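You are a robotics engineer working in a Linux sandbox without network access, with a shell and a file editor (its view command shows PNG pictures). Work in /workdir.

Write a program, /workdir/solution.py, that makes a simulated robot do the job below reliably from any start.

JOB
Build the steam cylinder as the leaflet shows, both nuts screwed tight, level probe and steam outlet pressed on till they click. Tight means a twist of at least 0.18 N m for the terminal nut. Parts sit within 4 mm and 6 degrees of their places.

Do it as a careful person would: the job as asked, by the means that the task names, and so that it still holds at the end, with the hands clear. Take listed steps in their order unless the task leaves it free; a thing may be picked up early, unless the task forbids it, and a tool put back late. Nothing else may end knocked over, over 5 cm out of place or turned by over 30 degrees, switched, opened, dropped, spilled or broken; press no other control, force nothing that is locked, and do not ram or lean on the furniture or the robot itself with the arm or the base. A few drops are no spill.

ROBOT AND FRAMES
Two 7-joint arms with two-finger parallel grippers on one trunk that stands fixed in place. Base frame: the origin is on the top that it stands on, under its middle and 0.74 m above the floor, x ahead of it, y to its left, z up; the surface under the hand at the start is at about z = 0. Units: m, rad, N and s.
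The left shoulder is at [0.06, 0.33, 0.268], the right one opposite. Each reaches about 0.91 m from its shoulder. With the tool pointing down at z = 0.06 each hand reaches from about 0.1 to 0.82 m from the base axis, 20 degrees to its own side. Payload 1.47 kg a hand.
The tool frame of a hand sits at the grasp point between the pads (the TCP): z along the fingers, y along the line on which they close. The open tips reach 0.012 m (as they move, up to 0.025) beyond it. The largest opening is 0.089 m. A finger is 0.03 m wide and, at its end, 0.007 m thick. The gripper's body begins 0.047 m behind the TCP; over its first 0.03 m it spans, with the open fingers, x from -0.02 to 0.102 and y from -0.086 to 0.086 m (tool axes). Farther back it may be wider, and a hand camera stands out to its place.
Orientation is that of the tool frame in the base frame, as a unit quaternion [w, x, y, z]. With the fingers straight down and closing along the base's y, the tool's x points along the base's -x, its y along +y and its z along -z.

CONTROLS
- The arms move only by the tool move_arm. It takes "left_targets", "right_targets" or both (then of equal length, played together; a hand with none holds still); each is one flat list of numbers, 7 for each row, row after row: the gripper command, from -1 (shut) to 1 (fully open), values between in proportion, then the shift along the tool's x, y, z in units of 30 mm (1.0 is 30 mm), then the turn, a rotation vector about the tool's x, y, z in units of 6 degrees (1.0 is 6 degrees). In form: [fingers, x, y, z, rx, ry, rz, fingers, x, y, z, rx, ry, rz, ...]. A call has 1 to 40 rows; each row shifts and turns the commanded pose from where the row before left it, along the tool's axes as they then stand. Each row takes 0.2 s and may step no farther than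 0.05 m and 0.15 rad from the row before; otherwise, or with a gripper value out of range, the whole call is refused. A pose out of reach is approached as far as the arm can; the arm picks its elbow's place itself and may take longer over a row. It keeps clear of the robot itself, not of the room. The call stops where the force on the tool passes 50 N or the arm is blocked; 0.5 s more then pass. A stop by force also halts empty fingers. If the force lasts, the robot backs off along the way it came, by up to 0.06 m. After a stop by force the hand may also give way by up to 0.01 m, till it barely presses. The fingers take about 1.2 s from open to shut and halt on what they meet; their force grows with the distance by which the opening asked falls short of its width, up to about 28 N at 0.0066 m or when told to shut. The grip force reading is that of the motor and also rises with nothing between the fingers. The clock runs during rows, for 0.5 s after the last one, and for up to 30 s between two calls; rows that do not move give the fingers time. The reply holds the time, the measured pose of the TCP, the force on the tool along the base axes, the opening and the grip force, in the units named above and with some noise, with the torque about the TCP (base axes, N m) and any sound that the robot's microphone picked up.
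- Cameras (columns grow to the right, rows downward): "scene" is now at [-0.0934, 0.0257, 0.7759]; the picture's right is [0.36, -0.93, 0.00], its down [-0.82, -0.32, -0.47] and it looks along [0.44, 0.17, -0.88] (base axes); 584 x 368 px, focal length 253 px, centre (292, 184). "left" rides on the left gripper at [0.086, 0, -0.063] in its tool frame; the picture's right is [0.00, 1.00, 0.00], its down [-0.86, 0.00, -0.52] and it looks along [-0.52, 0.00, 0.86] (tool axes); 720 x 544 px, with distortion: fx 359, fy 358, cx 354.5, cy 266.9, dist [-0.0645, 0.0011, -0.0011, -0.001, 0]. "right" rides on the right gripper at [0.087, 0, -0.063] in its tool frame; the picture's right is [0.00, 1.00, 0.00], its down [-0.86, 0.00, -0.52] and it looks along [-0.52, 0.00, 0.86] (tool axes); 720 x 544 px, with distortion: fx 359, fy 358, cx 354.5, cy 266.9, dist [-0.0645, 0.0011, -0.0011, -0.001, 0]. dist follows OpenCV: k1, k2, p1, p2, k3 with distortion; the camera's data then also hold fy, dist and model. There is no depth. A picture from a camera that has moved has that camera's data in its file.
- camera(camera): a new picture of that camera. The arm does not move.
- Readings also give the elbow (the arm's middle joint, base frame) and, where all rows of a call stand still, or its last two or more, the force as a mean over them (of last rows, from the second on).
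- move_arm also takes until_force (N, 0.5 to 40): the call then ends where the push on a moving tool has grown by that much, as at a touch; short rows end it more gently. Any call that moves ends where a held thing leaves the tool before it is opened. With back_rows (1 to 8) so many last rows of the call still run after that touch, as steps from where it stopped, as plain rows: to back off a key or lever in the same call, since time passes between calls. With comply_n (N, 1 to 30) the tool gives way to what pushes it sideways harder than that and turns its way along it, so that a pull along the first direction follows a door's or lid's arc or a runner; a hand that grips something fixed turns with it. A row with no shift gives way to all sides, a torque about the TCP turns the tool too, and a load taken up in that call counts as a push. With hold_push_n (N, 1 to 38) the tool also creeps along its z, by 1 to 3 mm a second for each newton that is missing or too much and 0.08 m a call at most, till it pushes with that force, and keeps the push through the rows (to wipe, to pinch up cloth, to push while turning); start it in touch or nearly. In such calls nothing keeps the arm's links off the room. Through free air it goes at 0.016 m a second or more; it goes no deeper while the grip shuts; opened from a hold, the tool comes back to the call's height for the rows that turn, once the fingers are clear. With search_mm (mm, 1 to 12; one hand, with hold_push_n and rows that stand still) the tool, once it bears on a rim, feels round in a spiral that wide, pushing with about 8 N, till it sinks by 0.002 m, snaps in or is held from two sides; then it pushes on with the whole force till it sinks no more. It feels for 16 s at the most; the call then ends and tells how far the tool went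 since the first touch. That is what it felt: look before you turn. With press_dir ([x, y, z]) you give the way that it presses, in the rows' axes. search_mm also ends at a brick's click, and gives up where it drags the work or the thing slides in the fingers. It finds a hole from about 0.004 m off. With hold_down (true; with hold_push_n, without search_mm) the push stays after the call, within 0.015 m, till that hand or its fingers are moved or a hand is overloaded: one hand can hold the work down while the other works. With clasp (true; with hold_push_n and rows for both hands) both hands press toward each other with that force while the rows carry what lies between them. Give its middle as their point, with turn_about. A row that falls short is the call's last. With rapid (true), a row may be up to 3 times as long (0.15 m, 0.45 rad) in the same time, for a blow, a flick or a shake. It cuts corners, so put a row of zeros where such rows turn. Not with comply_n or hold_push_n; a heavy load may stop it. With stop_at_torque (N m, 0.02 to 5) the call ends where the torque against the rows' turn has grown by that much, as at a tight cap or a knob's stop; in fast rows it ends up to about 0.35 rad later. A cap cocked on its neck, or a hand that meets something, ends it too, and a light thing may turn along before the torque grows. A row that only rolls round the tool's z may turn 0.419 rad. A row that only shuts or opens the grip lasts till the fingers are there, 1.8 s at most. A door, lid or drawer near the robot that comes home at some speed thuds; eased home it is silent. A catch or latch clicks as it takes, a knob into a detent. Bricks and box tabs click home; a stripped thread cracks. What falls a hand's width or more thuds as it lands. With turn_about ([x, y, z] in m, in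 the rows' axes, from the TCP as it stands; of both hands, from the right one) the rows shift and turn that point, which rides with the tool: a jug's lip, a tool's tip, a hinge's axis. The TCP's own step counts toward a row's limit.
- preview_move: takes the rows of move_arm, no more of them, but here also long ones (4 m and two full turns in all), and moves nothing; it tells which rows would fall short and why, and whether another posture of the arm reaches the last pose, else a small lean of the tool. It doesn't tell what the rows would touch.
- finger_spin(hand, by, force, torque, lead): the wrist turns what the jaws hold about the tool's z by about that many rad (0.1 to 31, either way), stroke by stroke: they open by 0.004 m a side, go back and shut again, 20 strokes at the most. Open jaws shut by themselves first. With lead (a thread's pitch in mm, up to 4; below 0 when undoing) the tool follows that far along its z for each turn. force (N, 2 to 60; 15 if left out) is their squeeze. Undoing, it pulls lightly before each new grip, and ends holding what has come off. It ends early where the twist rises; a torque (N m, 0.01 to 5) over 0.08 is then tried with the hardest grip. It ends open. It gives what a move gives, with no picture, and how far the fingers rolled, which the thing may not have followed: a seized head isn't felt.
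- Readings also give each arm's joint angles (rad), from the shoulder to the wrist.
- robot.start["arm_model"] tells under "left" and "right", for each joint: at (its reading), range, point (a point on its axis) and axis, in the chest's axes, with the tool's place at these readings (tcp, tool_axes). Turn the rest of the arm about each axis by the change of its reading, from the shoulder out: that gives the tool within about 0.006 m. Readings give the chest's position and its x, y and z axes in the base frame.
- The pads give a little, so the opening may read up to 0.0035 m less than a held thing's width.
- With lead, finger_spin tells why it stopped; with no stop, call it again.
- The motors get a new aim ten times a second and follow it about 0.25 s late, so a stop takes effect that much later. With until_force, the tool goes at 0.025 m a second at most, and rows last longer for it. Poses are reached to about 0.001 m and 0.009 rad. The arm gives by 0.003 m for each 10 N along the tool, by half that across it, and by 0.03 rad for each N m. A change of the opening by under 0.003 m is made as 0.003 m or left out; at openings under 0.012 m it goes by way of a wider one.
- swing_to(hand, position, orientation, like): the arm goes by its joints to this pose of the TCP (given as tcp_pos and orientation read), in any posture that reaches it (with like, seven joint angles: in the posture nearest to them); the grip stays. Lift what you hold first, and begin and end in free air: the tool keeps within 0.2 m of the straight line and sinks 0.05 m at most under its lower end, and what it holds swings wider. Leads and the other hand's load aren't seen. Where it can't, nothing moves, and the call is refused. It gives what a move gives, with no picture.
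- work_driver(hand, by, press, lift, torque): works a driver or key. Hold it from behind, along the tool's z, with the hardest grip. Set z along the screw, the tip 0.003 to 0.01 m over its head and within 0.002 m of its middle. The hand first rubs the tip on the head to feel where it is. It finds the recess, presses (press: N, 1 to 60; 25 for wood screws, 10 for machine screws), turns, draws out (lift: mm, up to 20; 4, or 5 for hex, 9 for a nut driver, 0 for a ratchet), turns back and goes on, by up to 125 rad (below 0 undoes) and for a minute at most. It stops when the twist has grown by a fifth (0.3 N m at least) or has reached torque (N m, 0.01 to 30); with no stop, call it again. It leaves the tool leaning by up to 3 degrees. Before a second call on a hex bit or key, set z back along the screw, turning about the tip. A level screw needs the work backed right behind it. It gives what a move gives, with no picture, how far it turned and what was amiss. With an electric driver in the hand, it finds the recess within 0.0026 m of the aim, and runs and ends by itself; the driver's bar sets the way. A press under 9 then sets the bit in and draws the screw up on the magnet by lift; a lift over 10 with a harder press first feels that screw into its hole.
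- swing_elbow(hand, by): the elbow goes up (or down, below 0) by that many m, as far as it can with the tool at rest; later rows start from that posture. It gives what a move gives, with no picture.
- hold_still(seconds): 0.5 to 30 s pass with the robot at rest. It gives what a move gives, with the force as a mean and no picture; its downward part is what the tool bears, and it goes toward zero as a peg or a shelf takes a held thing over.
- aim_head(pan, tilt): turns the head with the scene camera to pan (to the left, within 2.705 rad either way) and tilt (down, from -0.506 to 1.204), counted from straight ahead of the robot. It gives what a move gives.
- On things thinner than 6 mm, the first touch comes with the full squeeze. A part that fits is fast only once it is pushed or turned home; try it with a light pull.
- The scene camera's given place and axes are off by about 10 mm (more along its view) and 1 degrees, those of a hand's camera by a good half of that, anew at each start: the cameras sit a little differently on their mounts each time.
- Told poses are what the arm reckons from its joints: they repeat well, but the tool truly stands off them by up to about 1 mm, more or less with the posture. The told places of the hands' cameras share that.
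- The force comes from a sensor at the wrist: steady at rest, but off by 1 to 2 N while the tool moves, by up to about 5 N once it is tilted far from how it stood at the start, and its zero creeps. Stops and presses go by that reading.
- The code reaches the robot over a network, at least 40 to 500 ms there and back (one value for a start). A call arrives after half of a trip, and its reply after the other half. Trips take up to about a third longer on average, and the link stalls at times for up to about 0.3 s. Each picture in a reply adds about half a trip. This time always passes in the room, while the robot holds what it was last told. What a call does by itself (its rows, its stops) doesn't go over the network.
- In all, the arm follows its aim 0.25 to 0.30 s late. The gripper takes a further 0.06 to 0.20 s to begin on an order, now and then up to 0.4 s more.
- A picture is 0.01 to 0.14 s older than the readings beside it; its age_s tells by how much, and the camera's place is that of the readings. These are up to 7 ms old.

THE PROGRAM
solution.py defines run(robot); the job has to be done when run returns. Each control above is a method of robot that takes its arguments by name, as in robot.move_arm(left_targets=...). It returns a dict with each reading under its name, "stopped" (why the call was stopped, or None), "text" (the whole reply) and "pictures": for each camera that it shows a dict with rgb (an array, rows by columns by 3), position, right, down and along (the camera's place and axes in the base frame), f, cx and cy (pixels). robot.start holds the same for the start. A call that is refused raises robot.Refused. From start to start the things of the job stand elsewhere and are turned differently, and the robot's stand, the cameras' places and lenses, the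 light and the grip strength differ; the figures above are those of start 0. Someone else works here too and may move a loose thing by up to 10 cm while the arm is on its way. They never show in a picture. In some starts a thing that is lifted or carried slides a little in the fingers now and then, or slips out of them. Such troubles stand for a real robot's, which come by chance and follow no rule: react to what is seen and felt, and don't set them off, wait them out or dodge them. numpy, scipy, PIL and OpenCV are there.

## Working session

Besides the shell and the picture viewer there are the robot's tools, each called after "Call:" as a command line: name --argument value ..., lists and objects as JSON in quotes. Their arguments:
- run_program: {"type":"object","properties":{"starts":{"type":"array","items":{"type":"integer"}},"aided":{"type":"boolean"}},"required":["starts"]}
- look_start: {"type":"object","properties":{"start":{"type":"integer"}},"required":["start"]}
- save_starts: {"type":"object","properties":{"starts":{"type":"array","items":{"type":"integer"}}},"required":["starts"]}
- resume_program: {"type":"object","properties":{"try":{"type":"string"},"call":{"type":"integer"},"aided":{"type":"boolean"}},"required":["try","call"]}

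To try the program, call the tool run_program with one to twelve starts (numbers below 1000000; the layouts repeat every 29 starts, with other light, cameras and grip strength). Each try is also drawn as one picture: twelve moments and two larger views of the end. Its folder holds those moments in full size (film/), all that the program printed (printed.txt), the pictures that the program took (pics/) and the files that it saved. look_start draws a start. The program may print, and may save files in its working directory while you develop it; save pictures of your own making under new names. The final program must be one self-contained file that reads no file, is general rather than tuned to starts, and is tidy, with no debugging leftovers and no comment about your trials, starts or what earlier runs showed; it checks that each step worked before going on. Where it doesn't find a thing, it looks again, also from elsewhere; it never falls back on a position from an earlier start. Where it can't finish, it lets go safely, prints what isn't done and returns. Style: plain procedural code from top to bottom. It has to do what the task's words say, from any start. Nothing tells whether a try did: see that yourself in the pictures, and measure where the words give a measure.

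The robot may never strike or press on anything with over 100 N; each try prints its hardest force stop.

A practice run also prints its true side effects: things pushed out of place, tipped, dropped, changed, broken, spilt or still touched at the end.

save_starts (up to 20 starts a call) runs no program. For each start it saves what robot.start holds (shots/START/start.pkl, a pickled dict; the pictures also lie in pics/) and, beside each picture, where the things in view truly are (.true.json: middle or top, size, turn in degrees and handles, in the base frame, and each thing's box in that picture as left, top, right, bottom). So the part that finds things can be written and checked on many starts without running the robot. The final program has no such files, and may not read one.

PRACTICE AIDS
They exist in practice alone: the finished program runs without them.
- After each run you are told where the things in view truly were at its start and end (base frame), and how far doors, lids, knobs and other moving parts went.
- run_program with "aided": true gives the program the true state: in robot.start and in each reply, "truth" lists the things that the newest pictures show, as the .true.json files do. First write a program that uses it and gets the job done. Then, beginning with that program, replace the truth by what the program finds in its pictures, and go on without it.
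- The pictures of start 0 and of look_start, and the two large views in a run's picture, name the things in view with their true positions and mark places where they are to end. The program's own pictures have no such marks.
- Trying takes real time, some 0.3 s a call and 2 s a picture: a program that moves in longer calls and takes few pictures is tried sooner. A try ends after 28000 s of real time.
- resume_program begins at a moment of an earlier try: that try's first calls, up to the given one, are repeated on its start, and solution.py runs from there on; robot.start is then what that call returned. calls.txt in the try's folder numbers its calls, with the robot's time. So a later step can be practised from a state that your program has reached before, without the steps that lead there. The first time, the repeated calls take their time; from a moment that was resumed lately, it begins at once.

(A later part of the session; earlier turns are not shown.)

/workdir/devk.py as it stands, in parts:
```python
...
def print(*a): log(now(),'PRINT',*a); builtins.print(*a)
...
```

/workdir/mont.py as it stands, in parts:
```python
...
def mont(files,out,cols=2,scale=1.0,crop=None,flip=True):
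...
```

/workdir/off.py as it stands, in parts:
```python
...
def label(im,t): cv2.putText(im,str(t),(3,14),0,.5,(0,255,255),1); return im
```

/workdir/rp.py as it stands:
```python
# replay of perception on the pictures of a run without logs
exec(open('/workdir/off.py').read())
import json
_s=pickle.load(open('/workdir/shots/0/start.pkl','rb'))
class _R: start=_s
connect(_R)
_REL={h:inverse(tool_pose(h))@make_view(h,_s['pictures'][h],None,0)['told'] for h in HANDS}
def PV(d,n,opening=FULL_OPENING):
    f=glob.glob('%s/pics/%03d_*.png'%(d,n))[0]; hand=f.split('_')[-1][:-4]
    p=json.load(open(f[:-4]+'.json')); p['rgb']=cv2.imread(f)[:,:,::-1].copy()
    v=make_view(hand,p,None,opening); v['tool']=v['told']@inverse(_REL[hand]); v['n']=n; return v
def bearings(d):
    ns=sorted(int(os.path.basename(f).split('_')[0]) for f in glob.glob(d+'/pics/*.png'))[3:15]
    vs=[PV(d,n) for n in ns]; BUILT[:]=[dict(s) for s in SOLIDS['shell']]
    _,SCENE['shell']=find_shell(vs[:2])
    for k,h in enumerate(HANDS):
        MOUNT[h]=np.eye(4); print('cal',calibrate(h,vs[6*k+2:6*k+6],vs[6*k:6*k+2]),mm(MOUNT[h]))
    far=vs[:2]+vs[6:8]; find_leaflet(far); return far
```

View /workdir/v1.png

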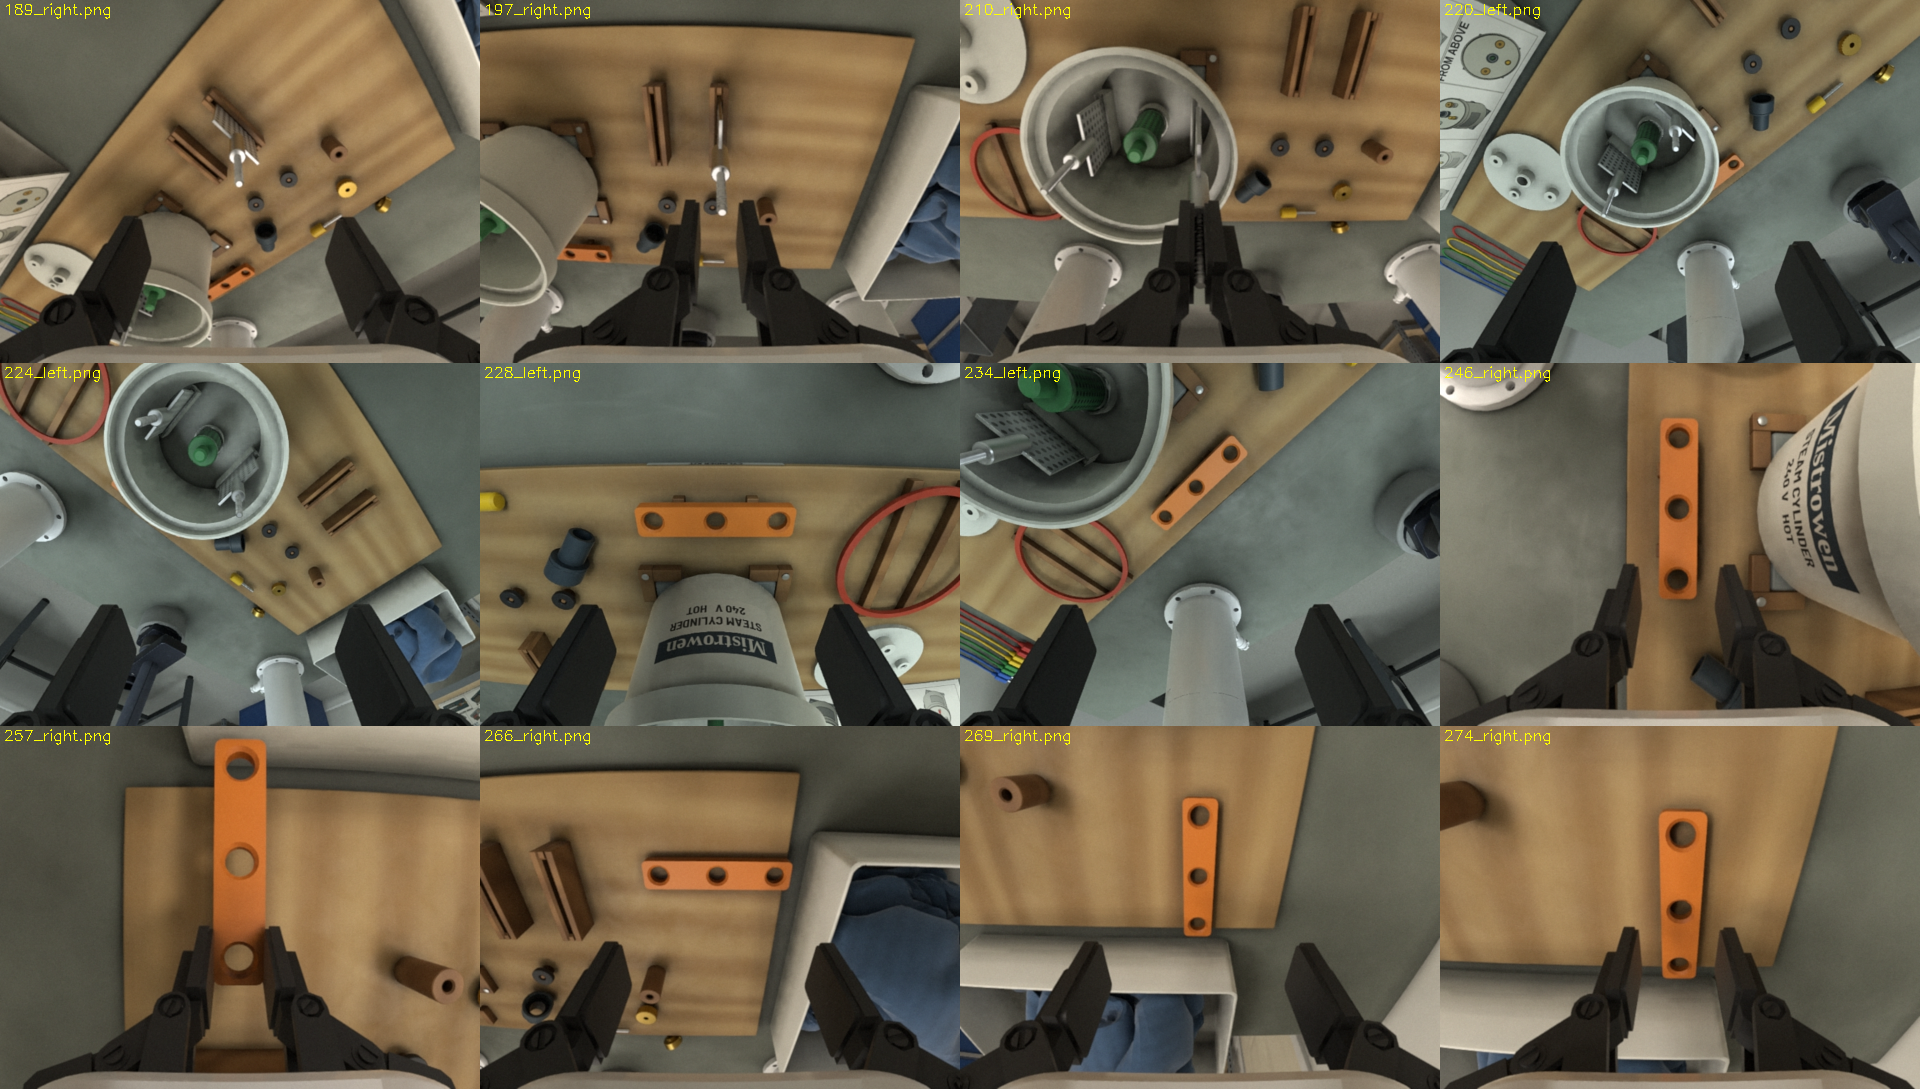

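```bash
cd /workdir; cat > t127.py <<'EOF'
exec(open('/workdir/rp.py').read())
d='runs/056_start315'
fs=sorted(glob.glob(d+'/pics/*.png'),key=lambda f:int(os.path.basename(f).split('_')[0]))
print([os.path.basename(f) for f in fs[119:150]])
ims=[label(cv2.resize(cv2.imread(f),(480,363)),os.path.basename(f)) for f in fs[121:133]]
mont(ims,'v1.png',4,flip=False)
EOF
python3 t127.py
```

```text
['698_left.png', '701_left.png', '705_left.png', '709_left.png', '718_right.png', '730_left.png', '733_left.png', '735_left.png', '737_left.png', '741_right.png', '743_right.png', '747_left.png', '749_left.png', '752_right.png', '754_right.png', '758_right.png', '761_right.png', '764_right.png', '767_right.png', '772_left.png', '774_left.png', '777_right.png', '779_right.png', '784_left.png', '788_left.png', '791_left.png', '797_left.png', '802_left.png', '805_left.png', '807_left.png', '809_left.png']
```

View /workdir/v1.png

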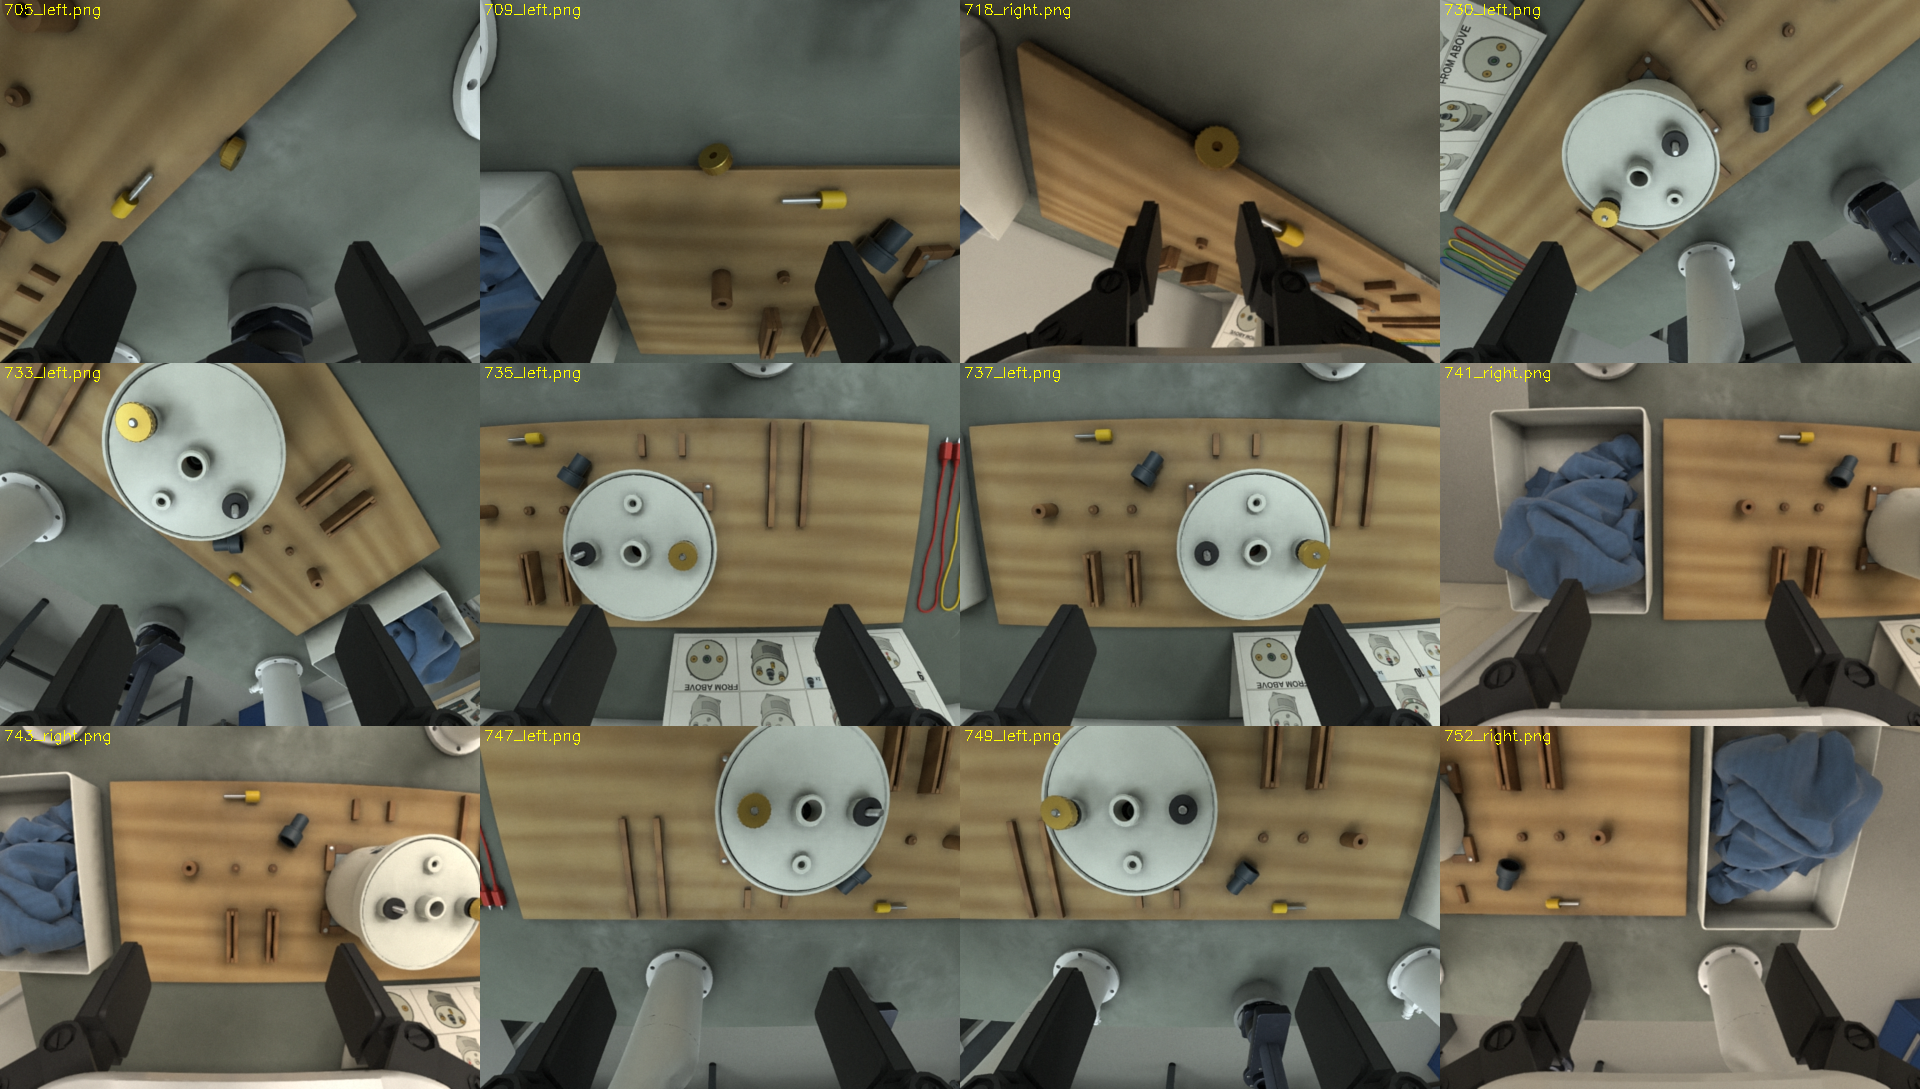

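```bash
cd /workdir; cat > t127.py <<'EOF'
exec(open('/workdir/rp.py').read())
d='runs/056_start315'
fs=sorted(glob.glob(d+'/pics/*.png'),key=lambda f:int(os.path.basename(f).split('_')[0]))
ims=[label(cv2.resize(cv2.imread(f),(480,363)),os.path.basename(f)) for f in fs[133:145]]
mont(ims,'v1.png',4,flip=False)
ims=[cv2.imread(f) for f in sorted(glob.glob(d+'/film/*.png'))[-3:]]; print(ims[0].shape)
cv2.imwrite('v2.png',np.vstack([cv2.resize(i,None,fx=1.5,fy=1.5) for i in ims[::2]]))
EOF
python3 t127.py
```

```text
(400, 640, 3)
```

View /workdir/v1.png

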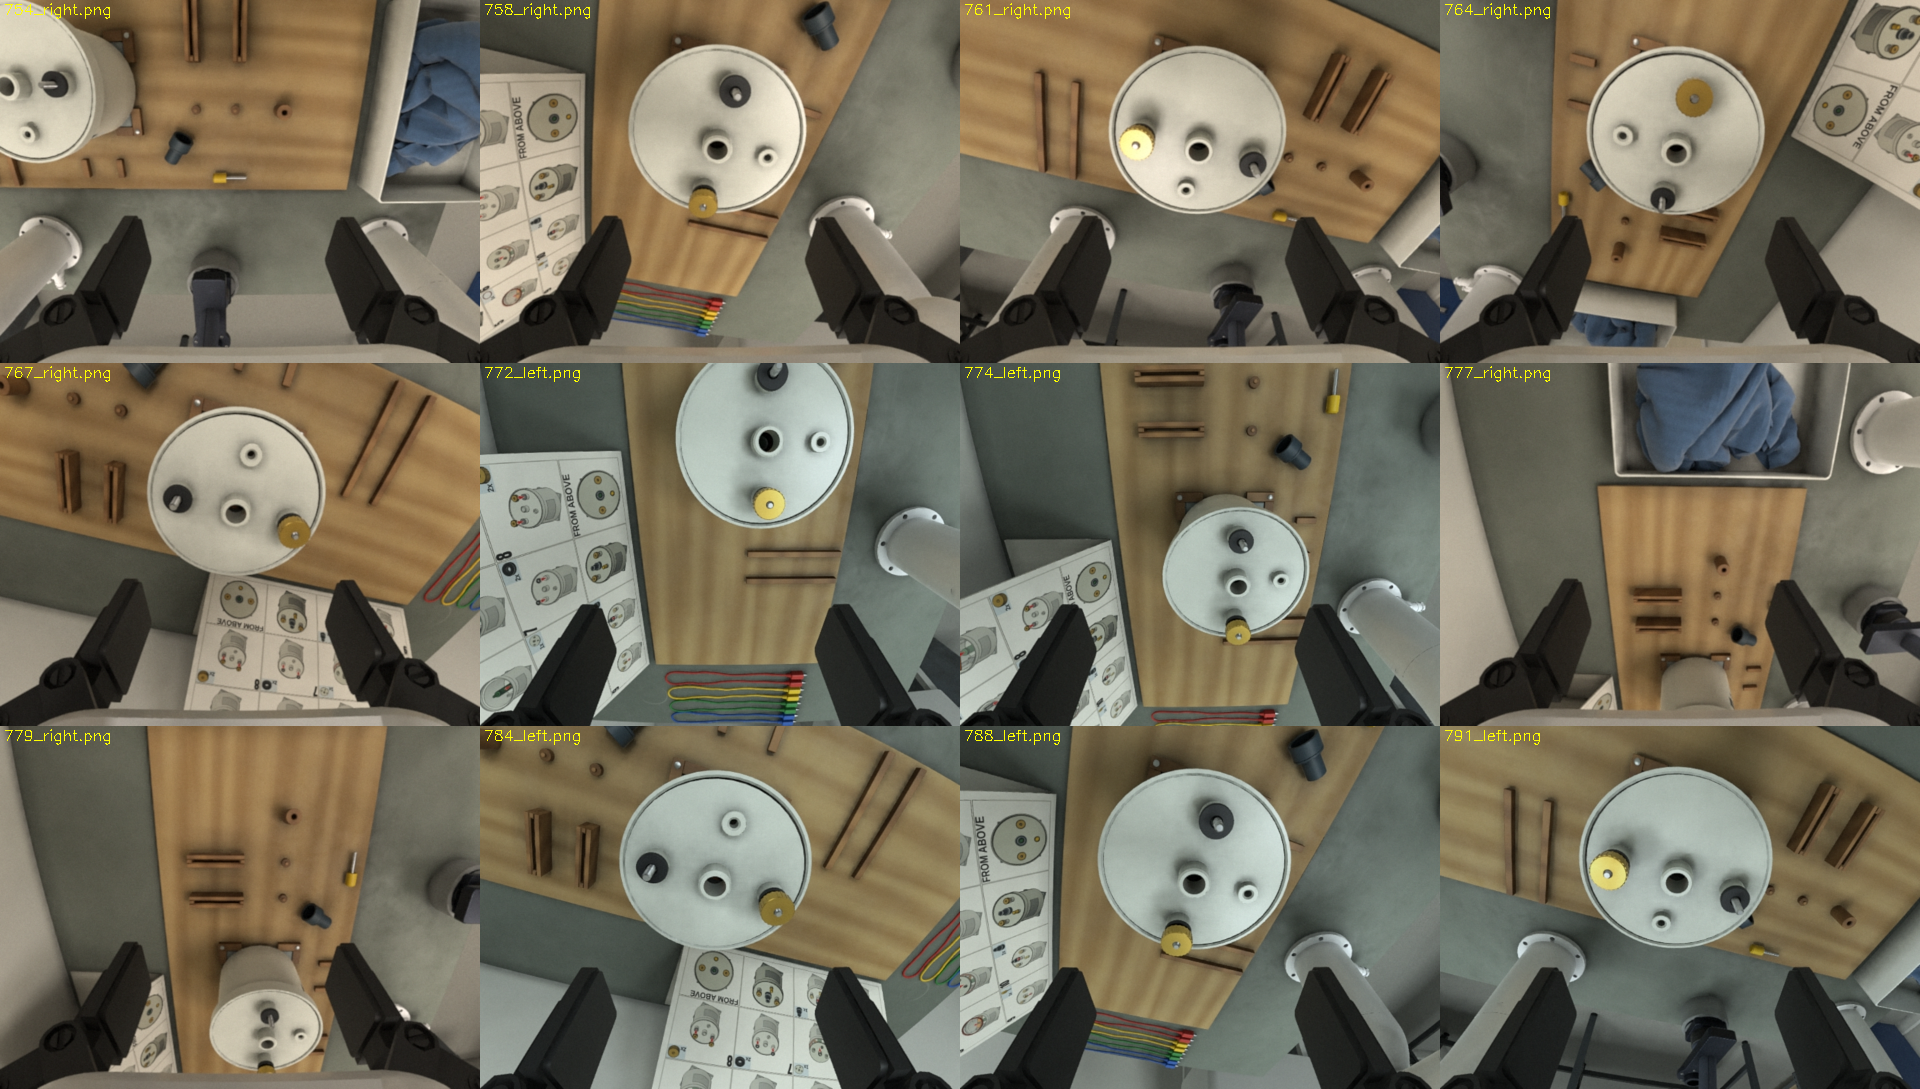

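View /workdir/v2.png

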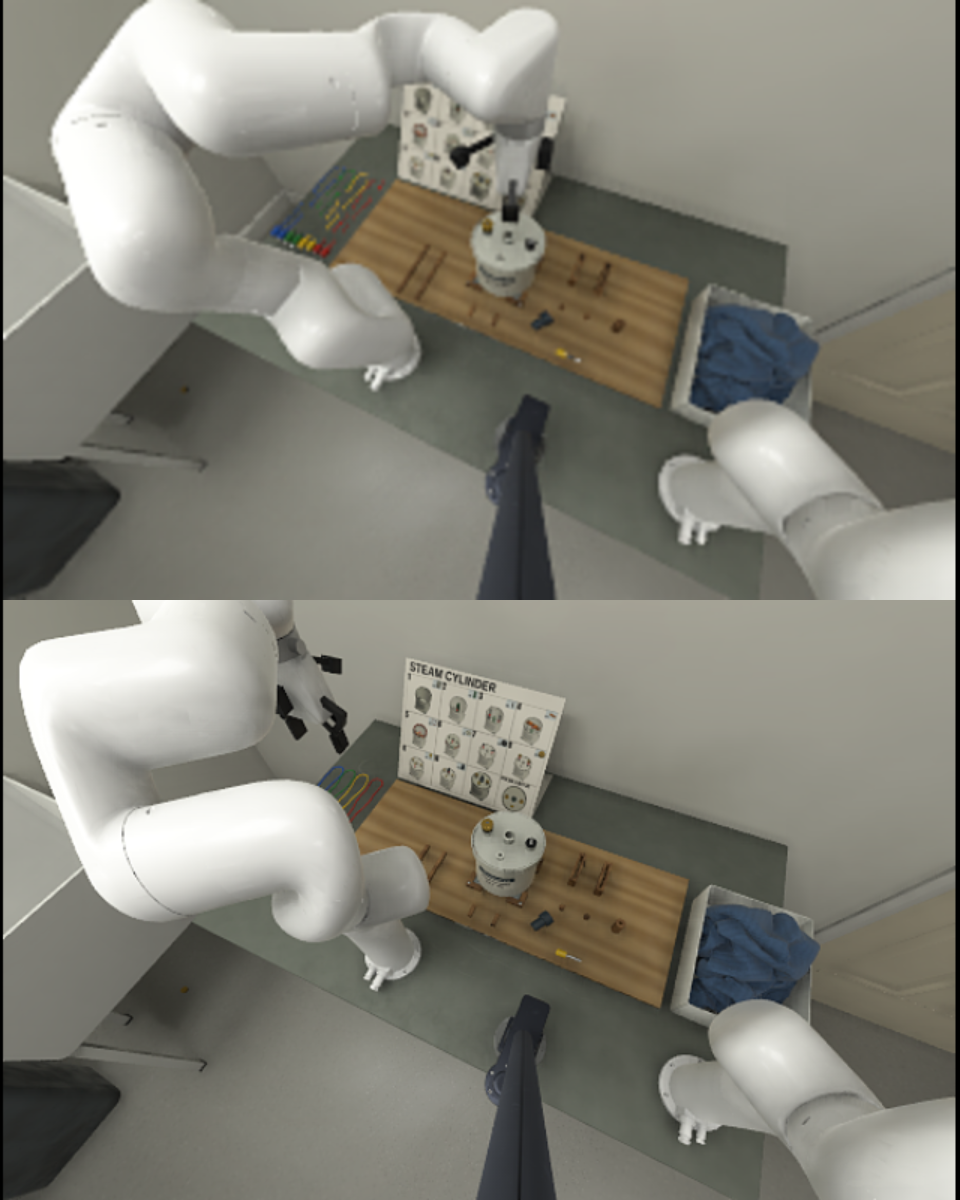

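```bash
cd /workdir; python3 - <<'EOF'
import cv2,glob,numpy as np
fs=sorted(glob.glob('runs/056_start315/film/*.png'))
ims=[]
for f in (fs[0],fs[8],fs[9],fs[11]):
    i=cv2.resize(cv2.imread(f)[220:300,80:180],None,fx=4,fy=4,interpolation=cv2.INTER_CUBIC); cv2.putText(i,f.split('/')[-1],(3,14),0,.5,(0,255,255),1); ims.append(i)
cv2.imwrite('v2.png',np.hstack(ims))
# end views of the other eleven
ims=[]
for n in range(307,319):
    i=cv2.imread('runs/056_start%d/film.png'%n); f=sorted(glob.glob('runs/056_start%d/pics/*.png'%n),key=lambda f:int(f.split('/')[-1].split('_')[0]))[-1]
    i=cv2.resize(cv2.imread(f),(480,363)); cv2.putText(i,str(n),(3,14),0,.6,(0,255,255),2); ims.append(i)
cv2.imwrite('v1.png',np.vstack([np.hstack(ims[k:k+4]) for k in (0,4,8)]))
EOF
```

```text
(no output)
```

View /workdir/v2.png

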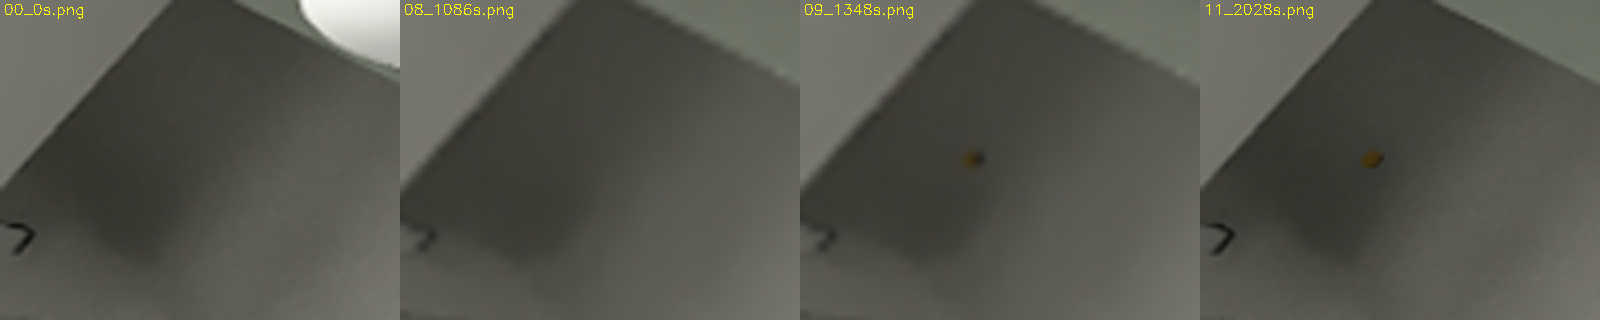

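View /workdir/v1.png

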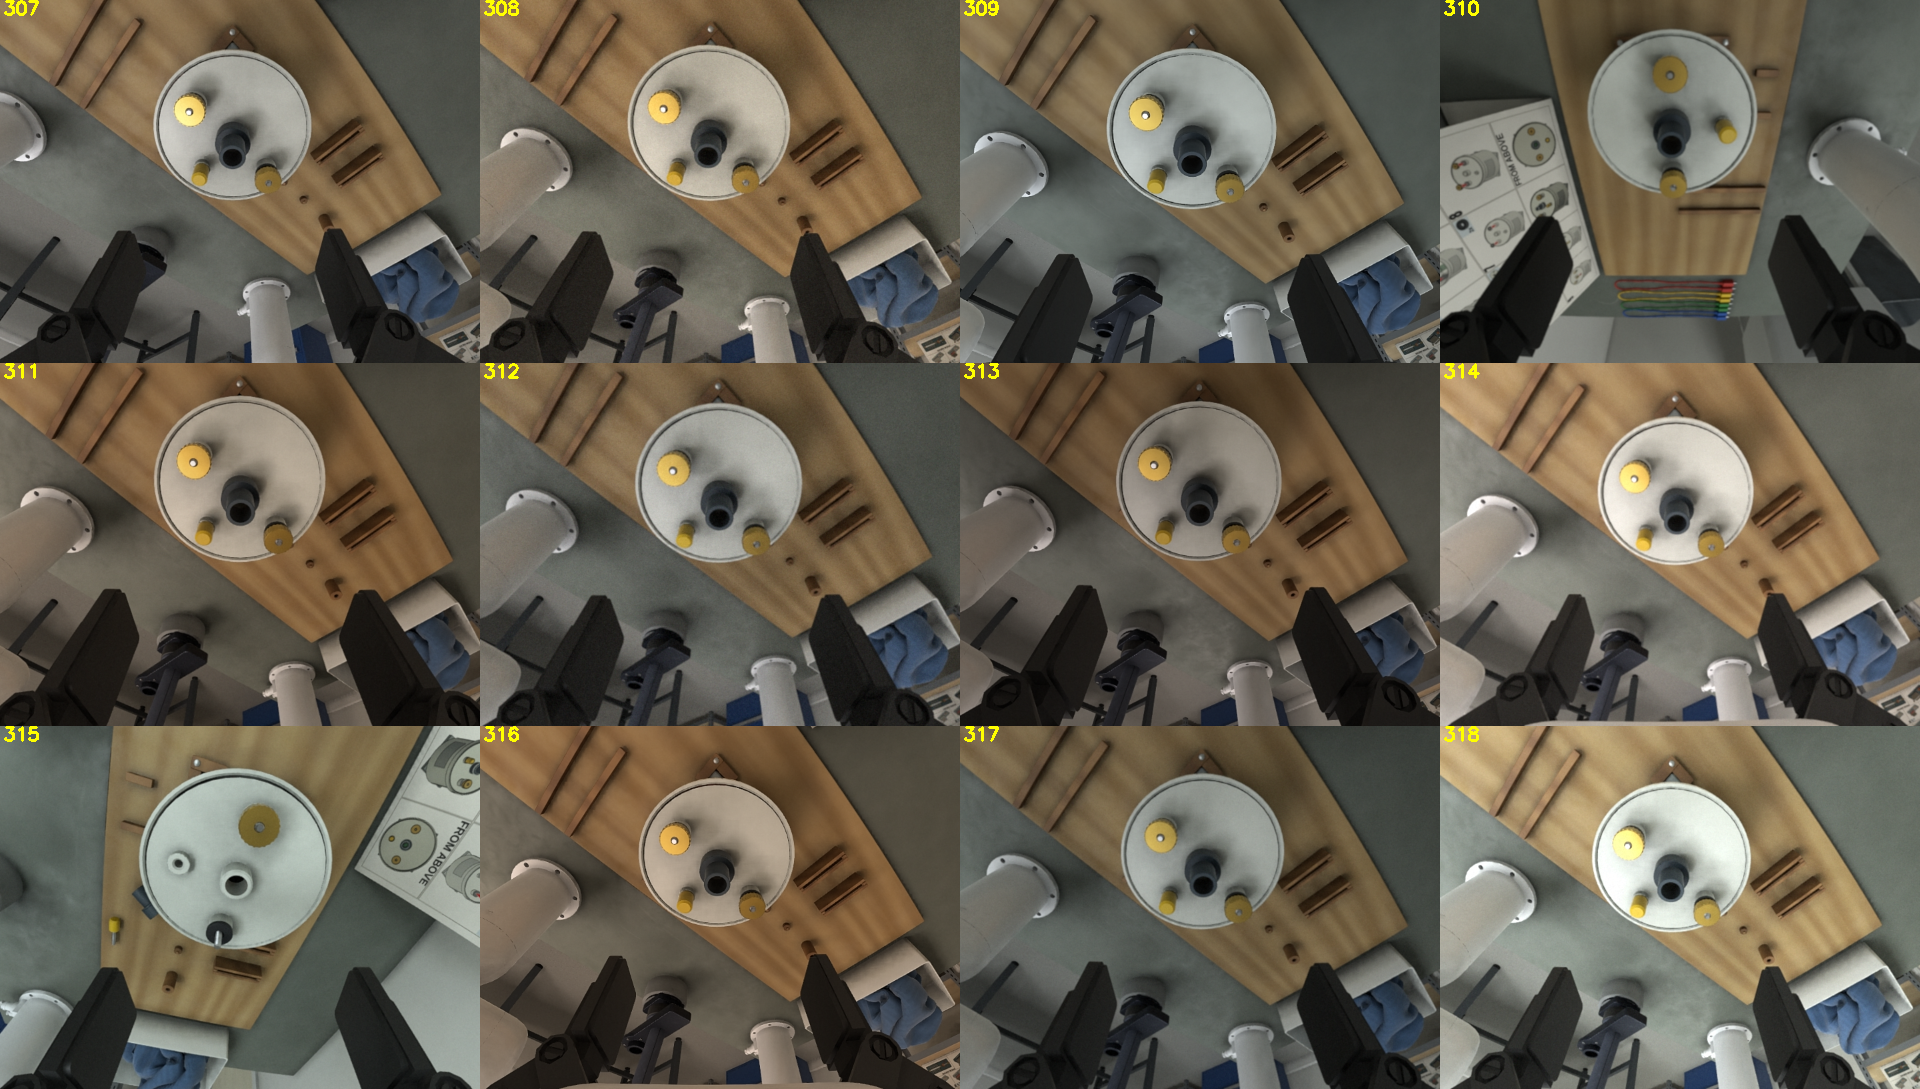

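```bash
cd /workdir; cmp solution.py final_056.py && echo same
```

```text
same
```

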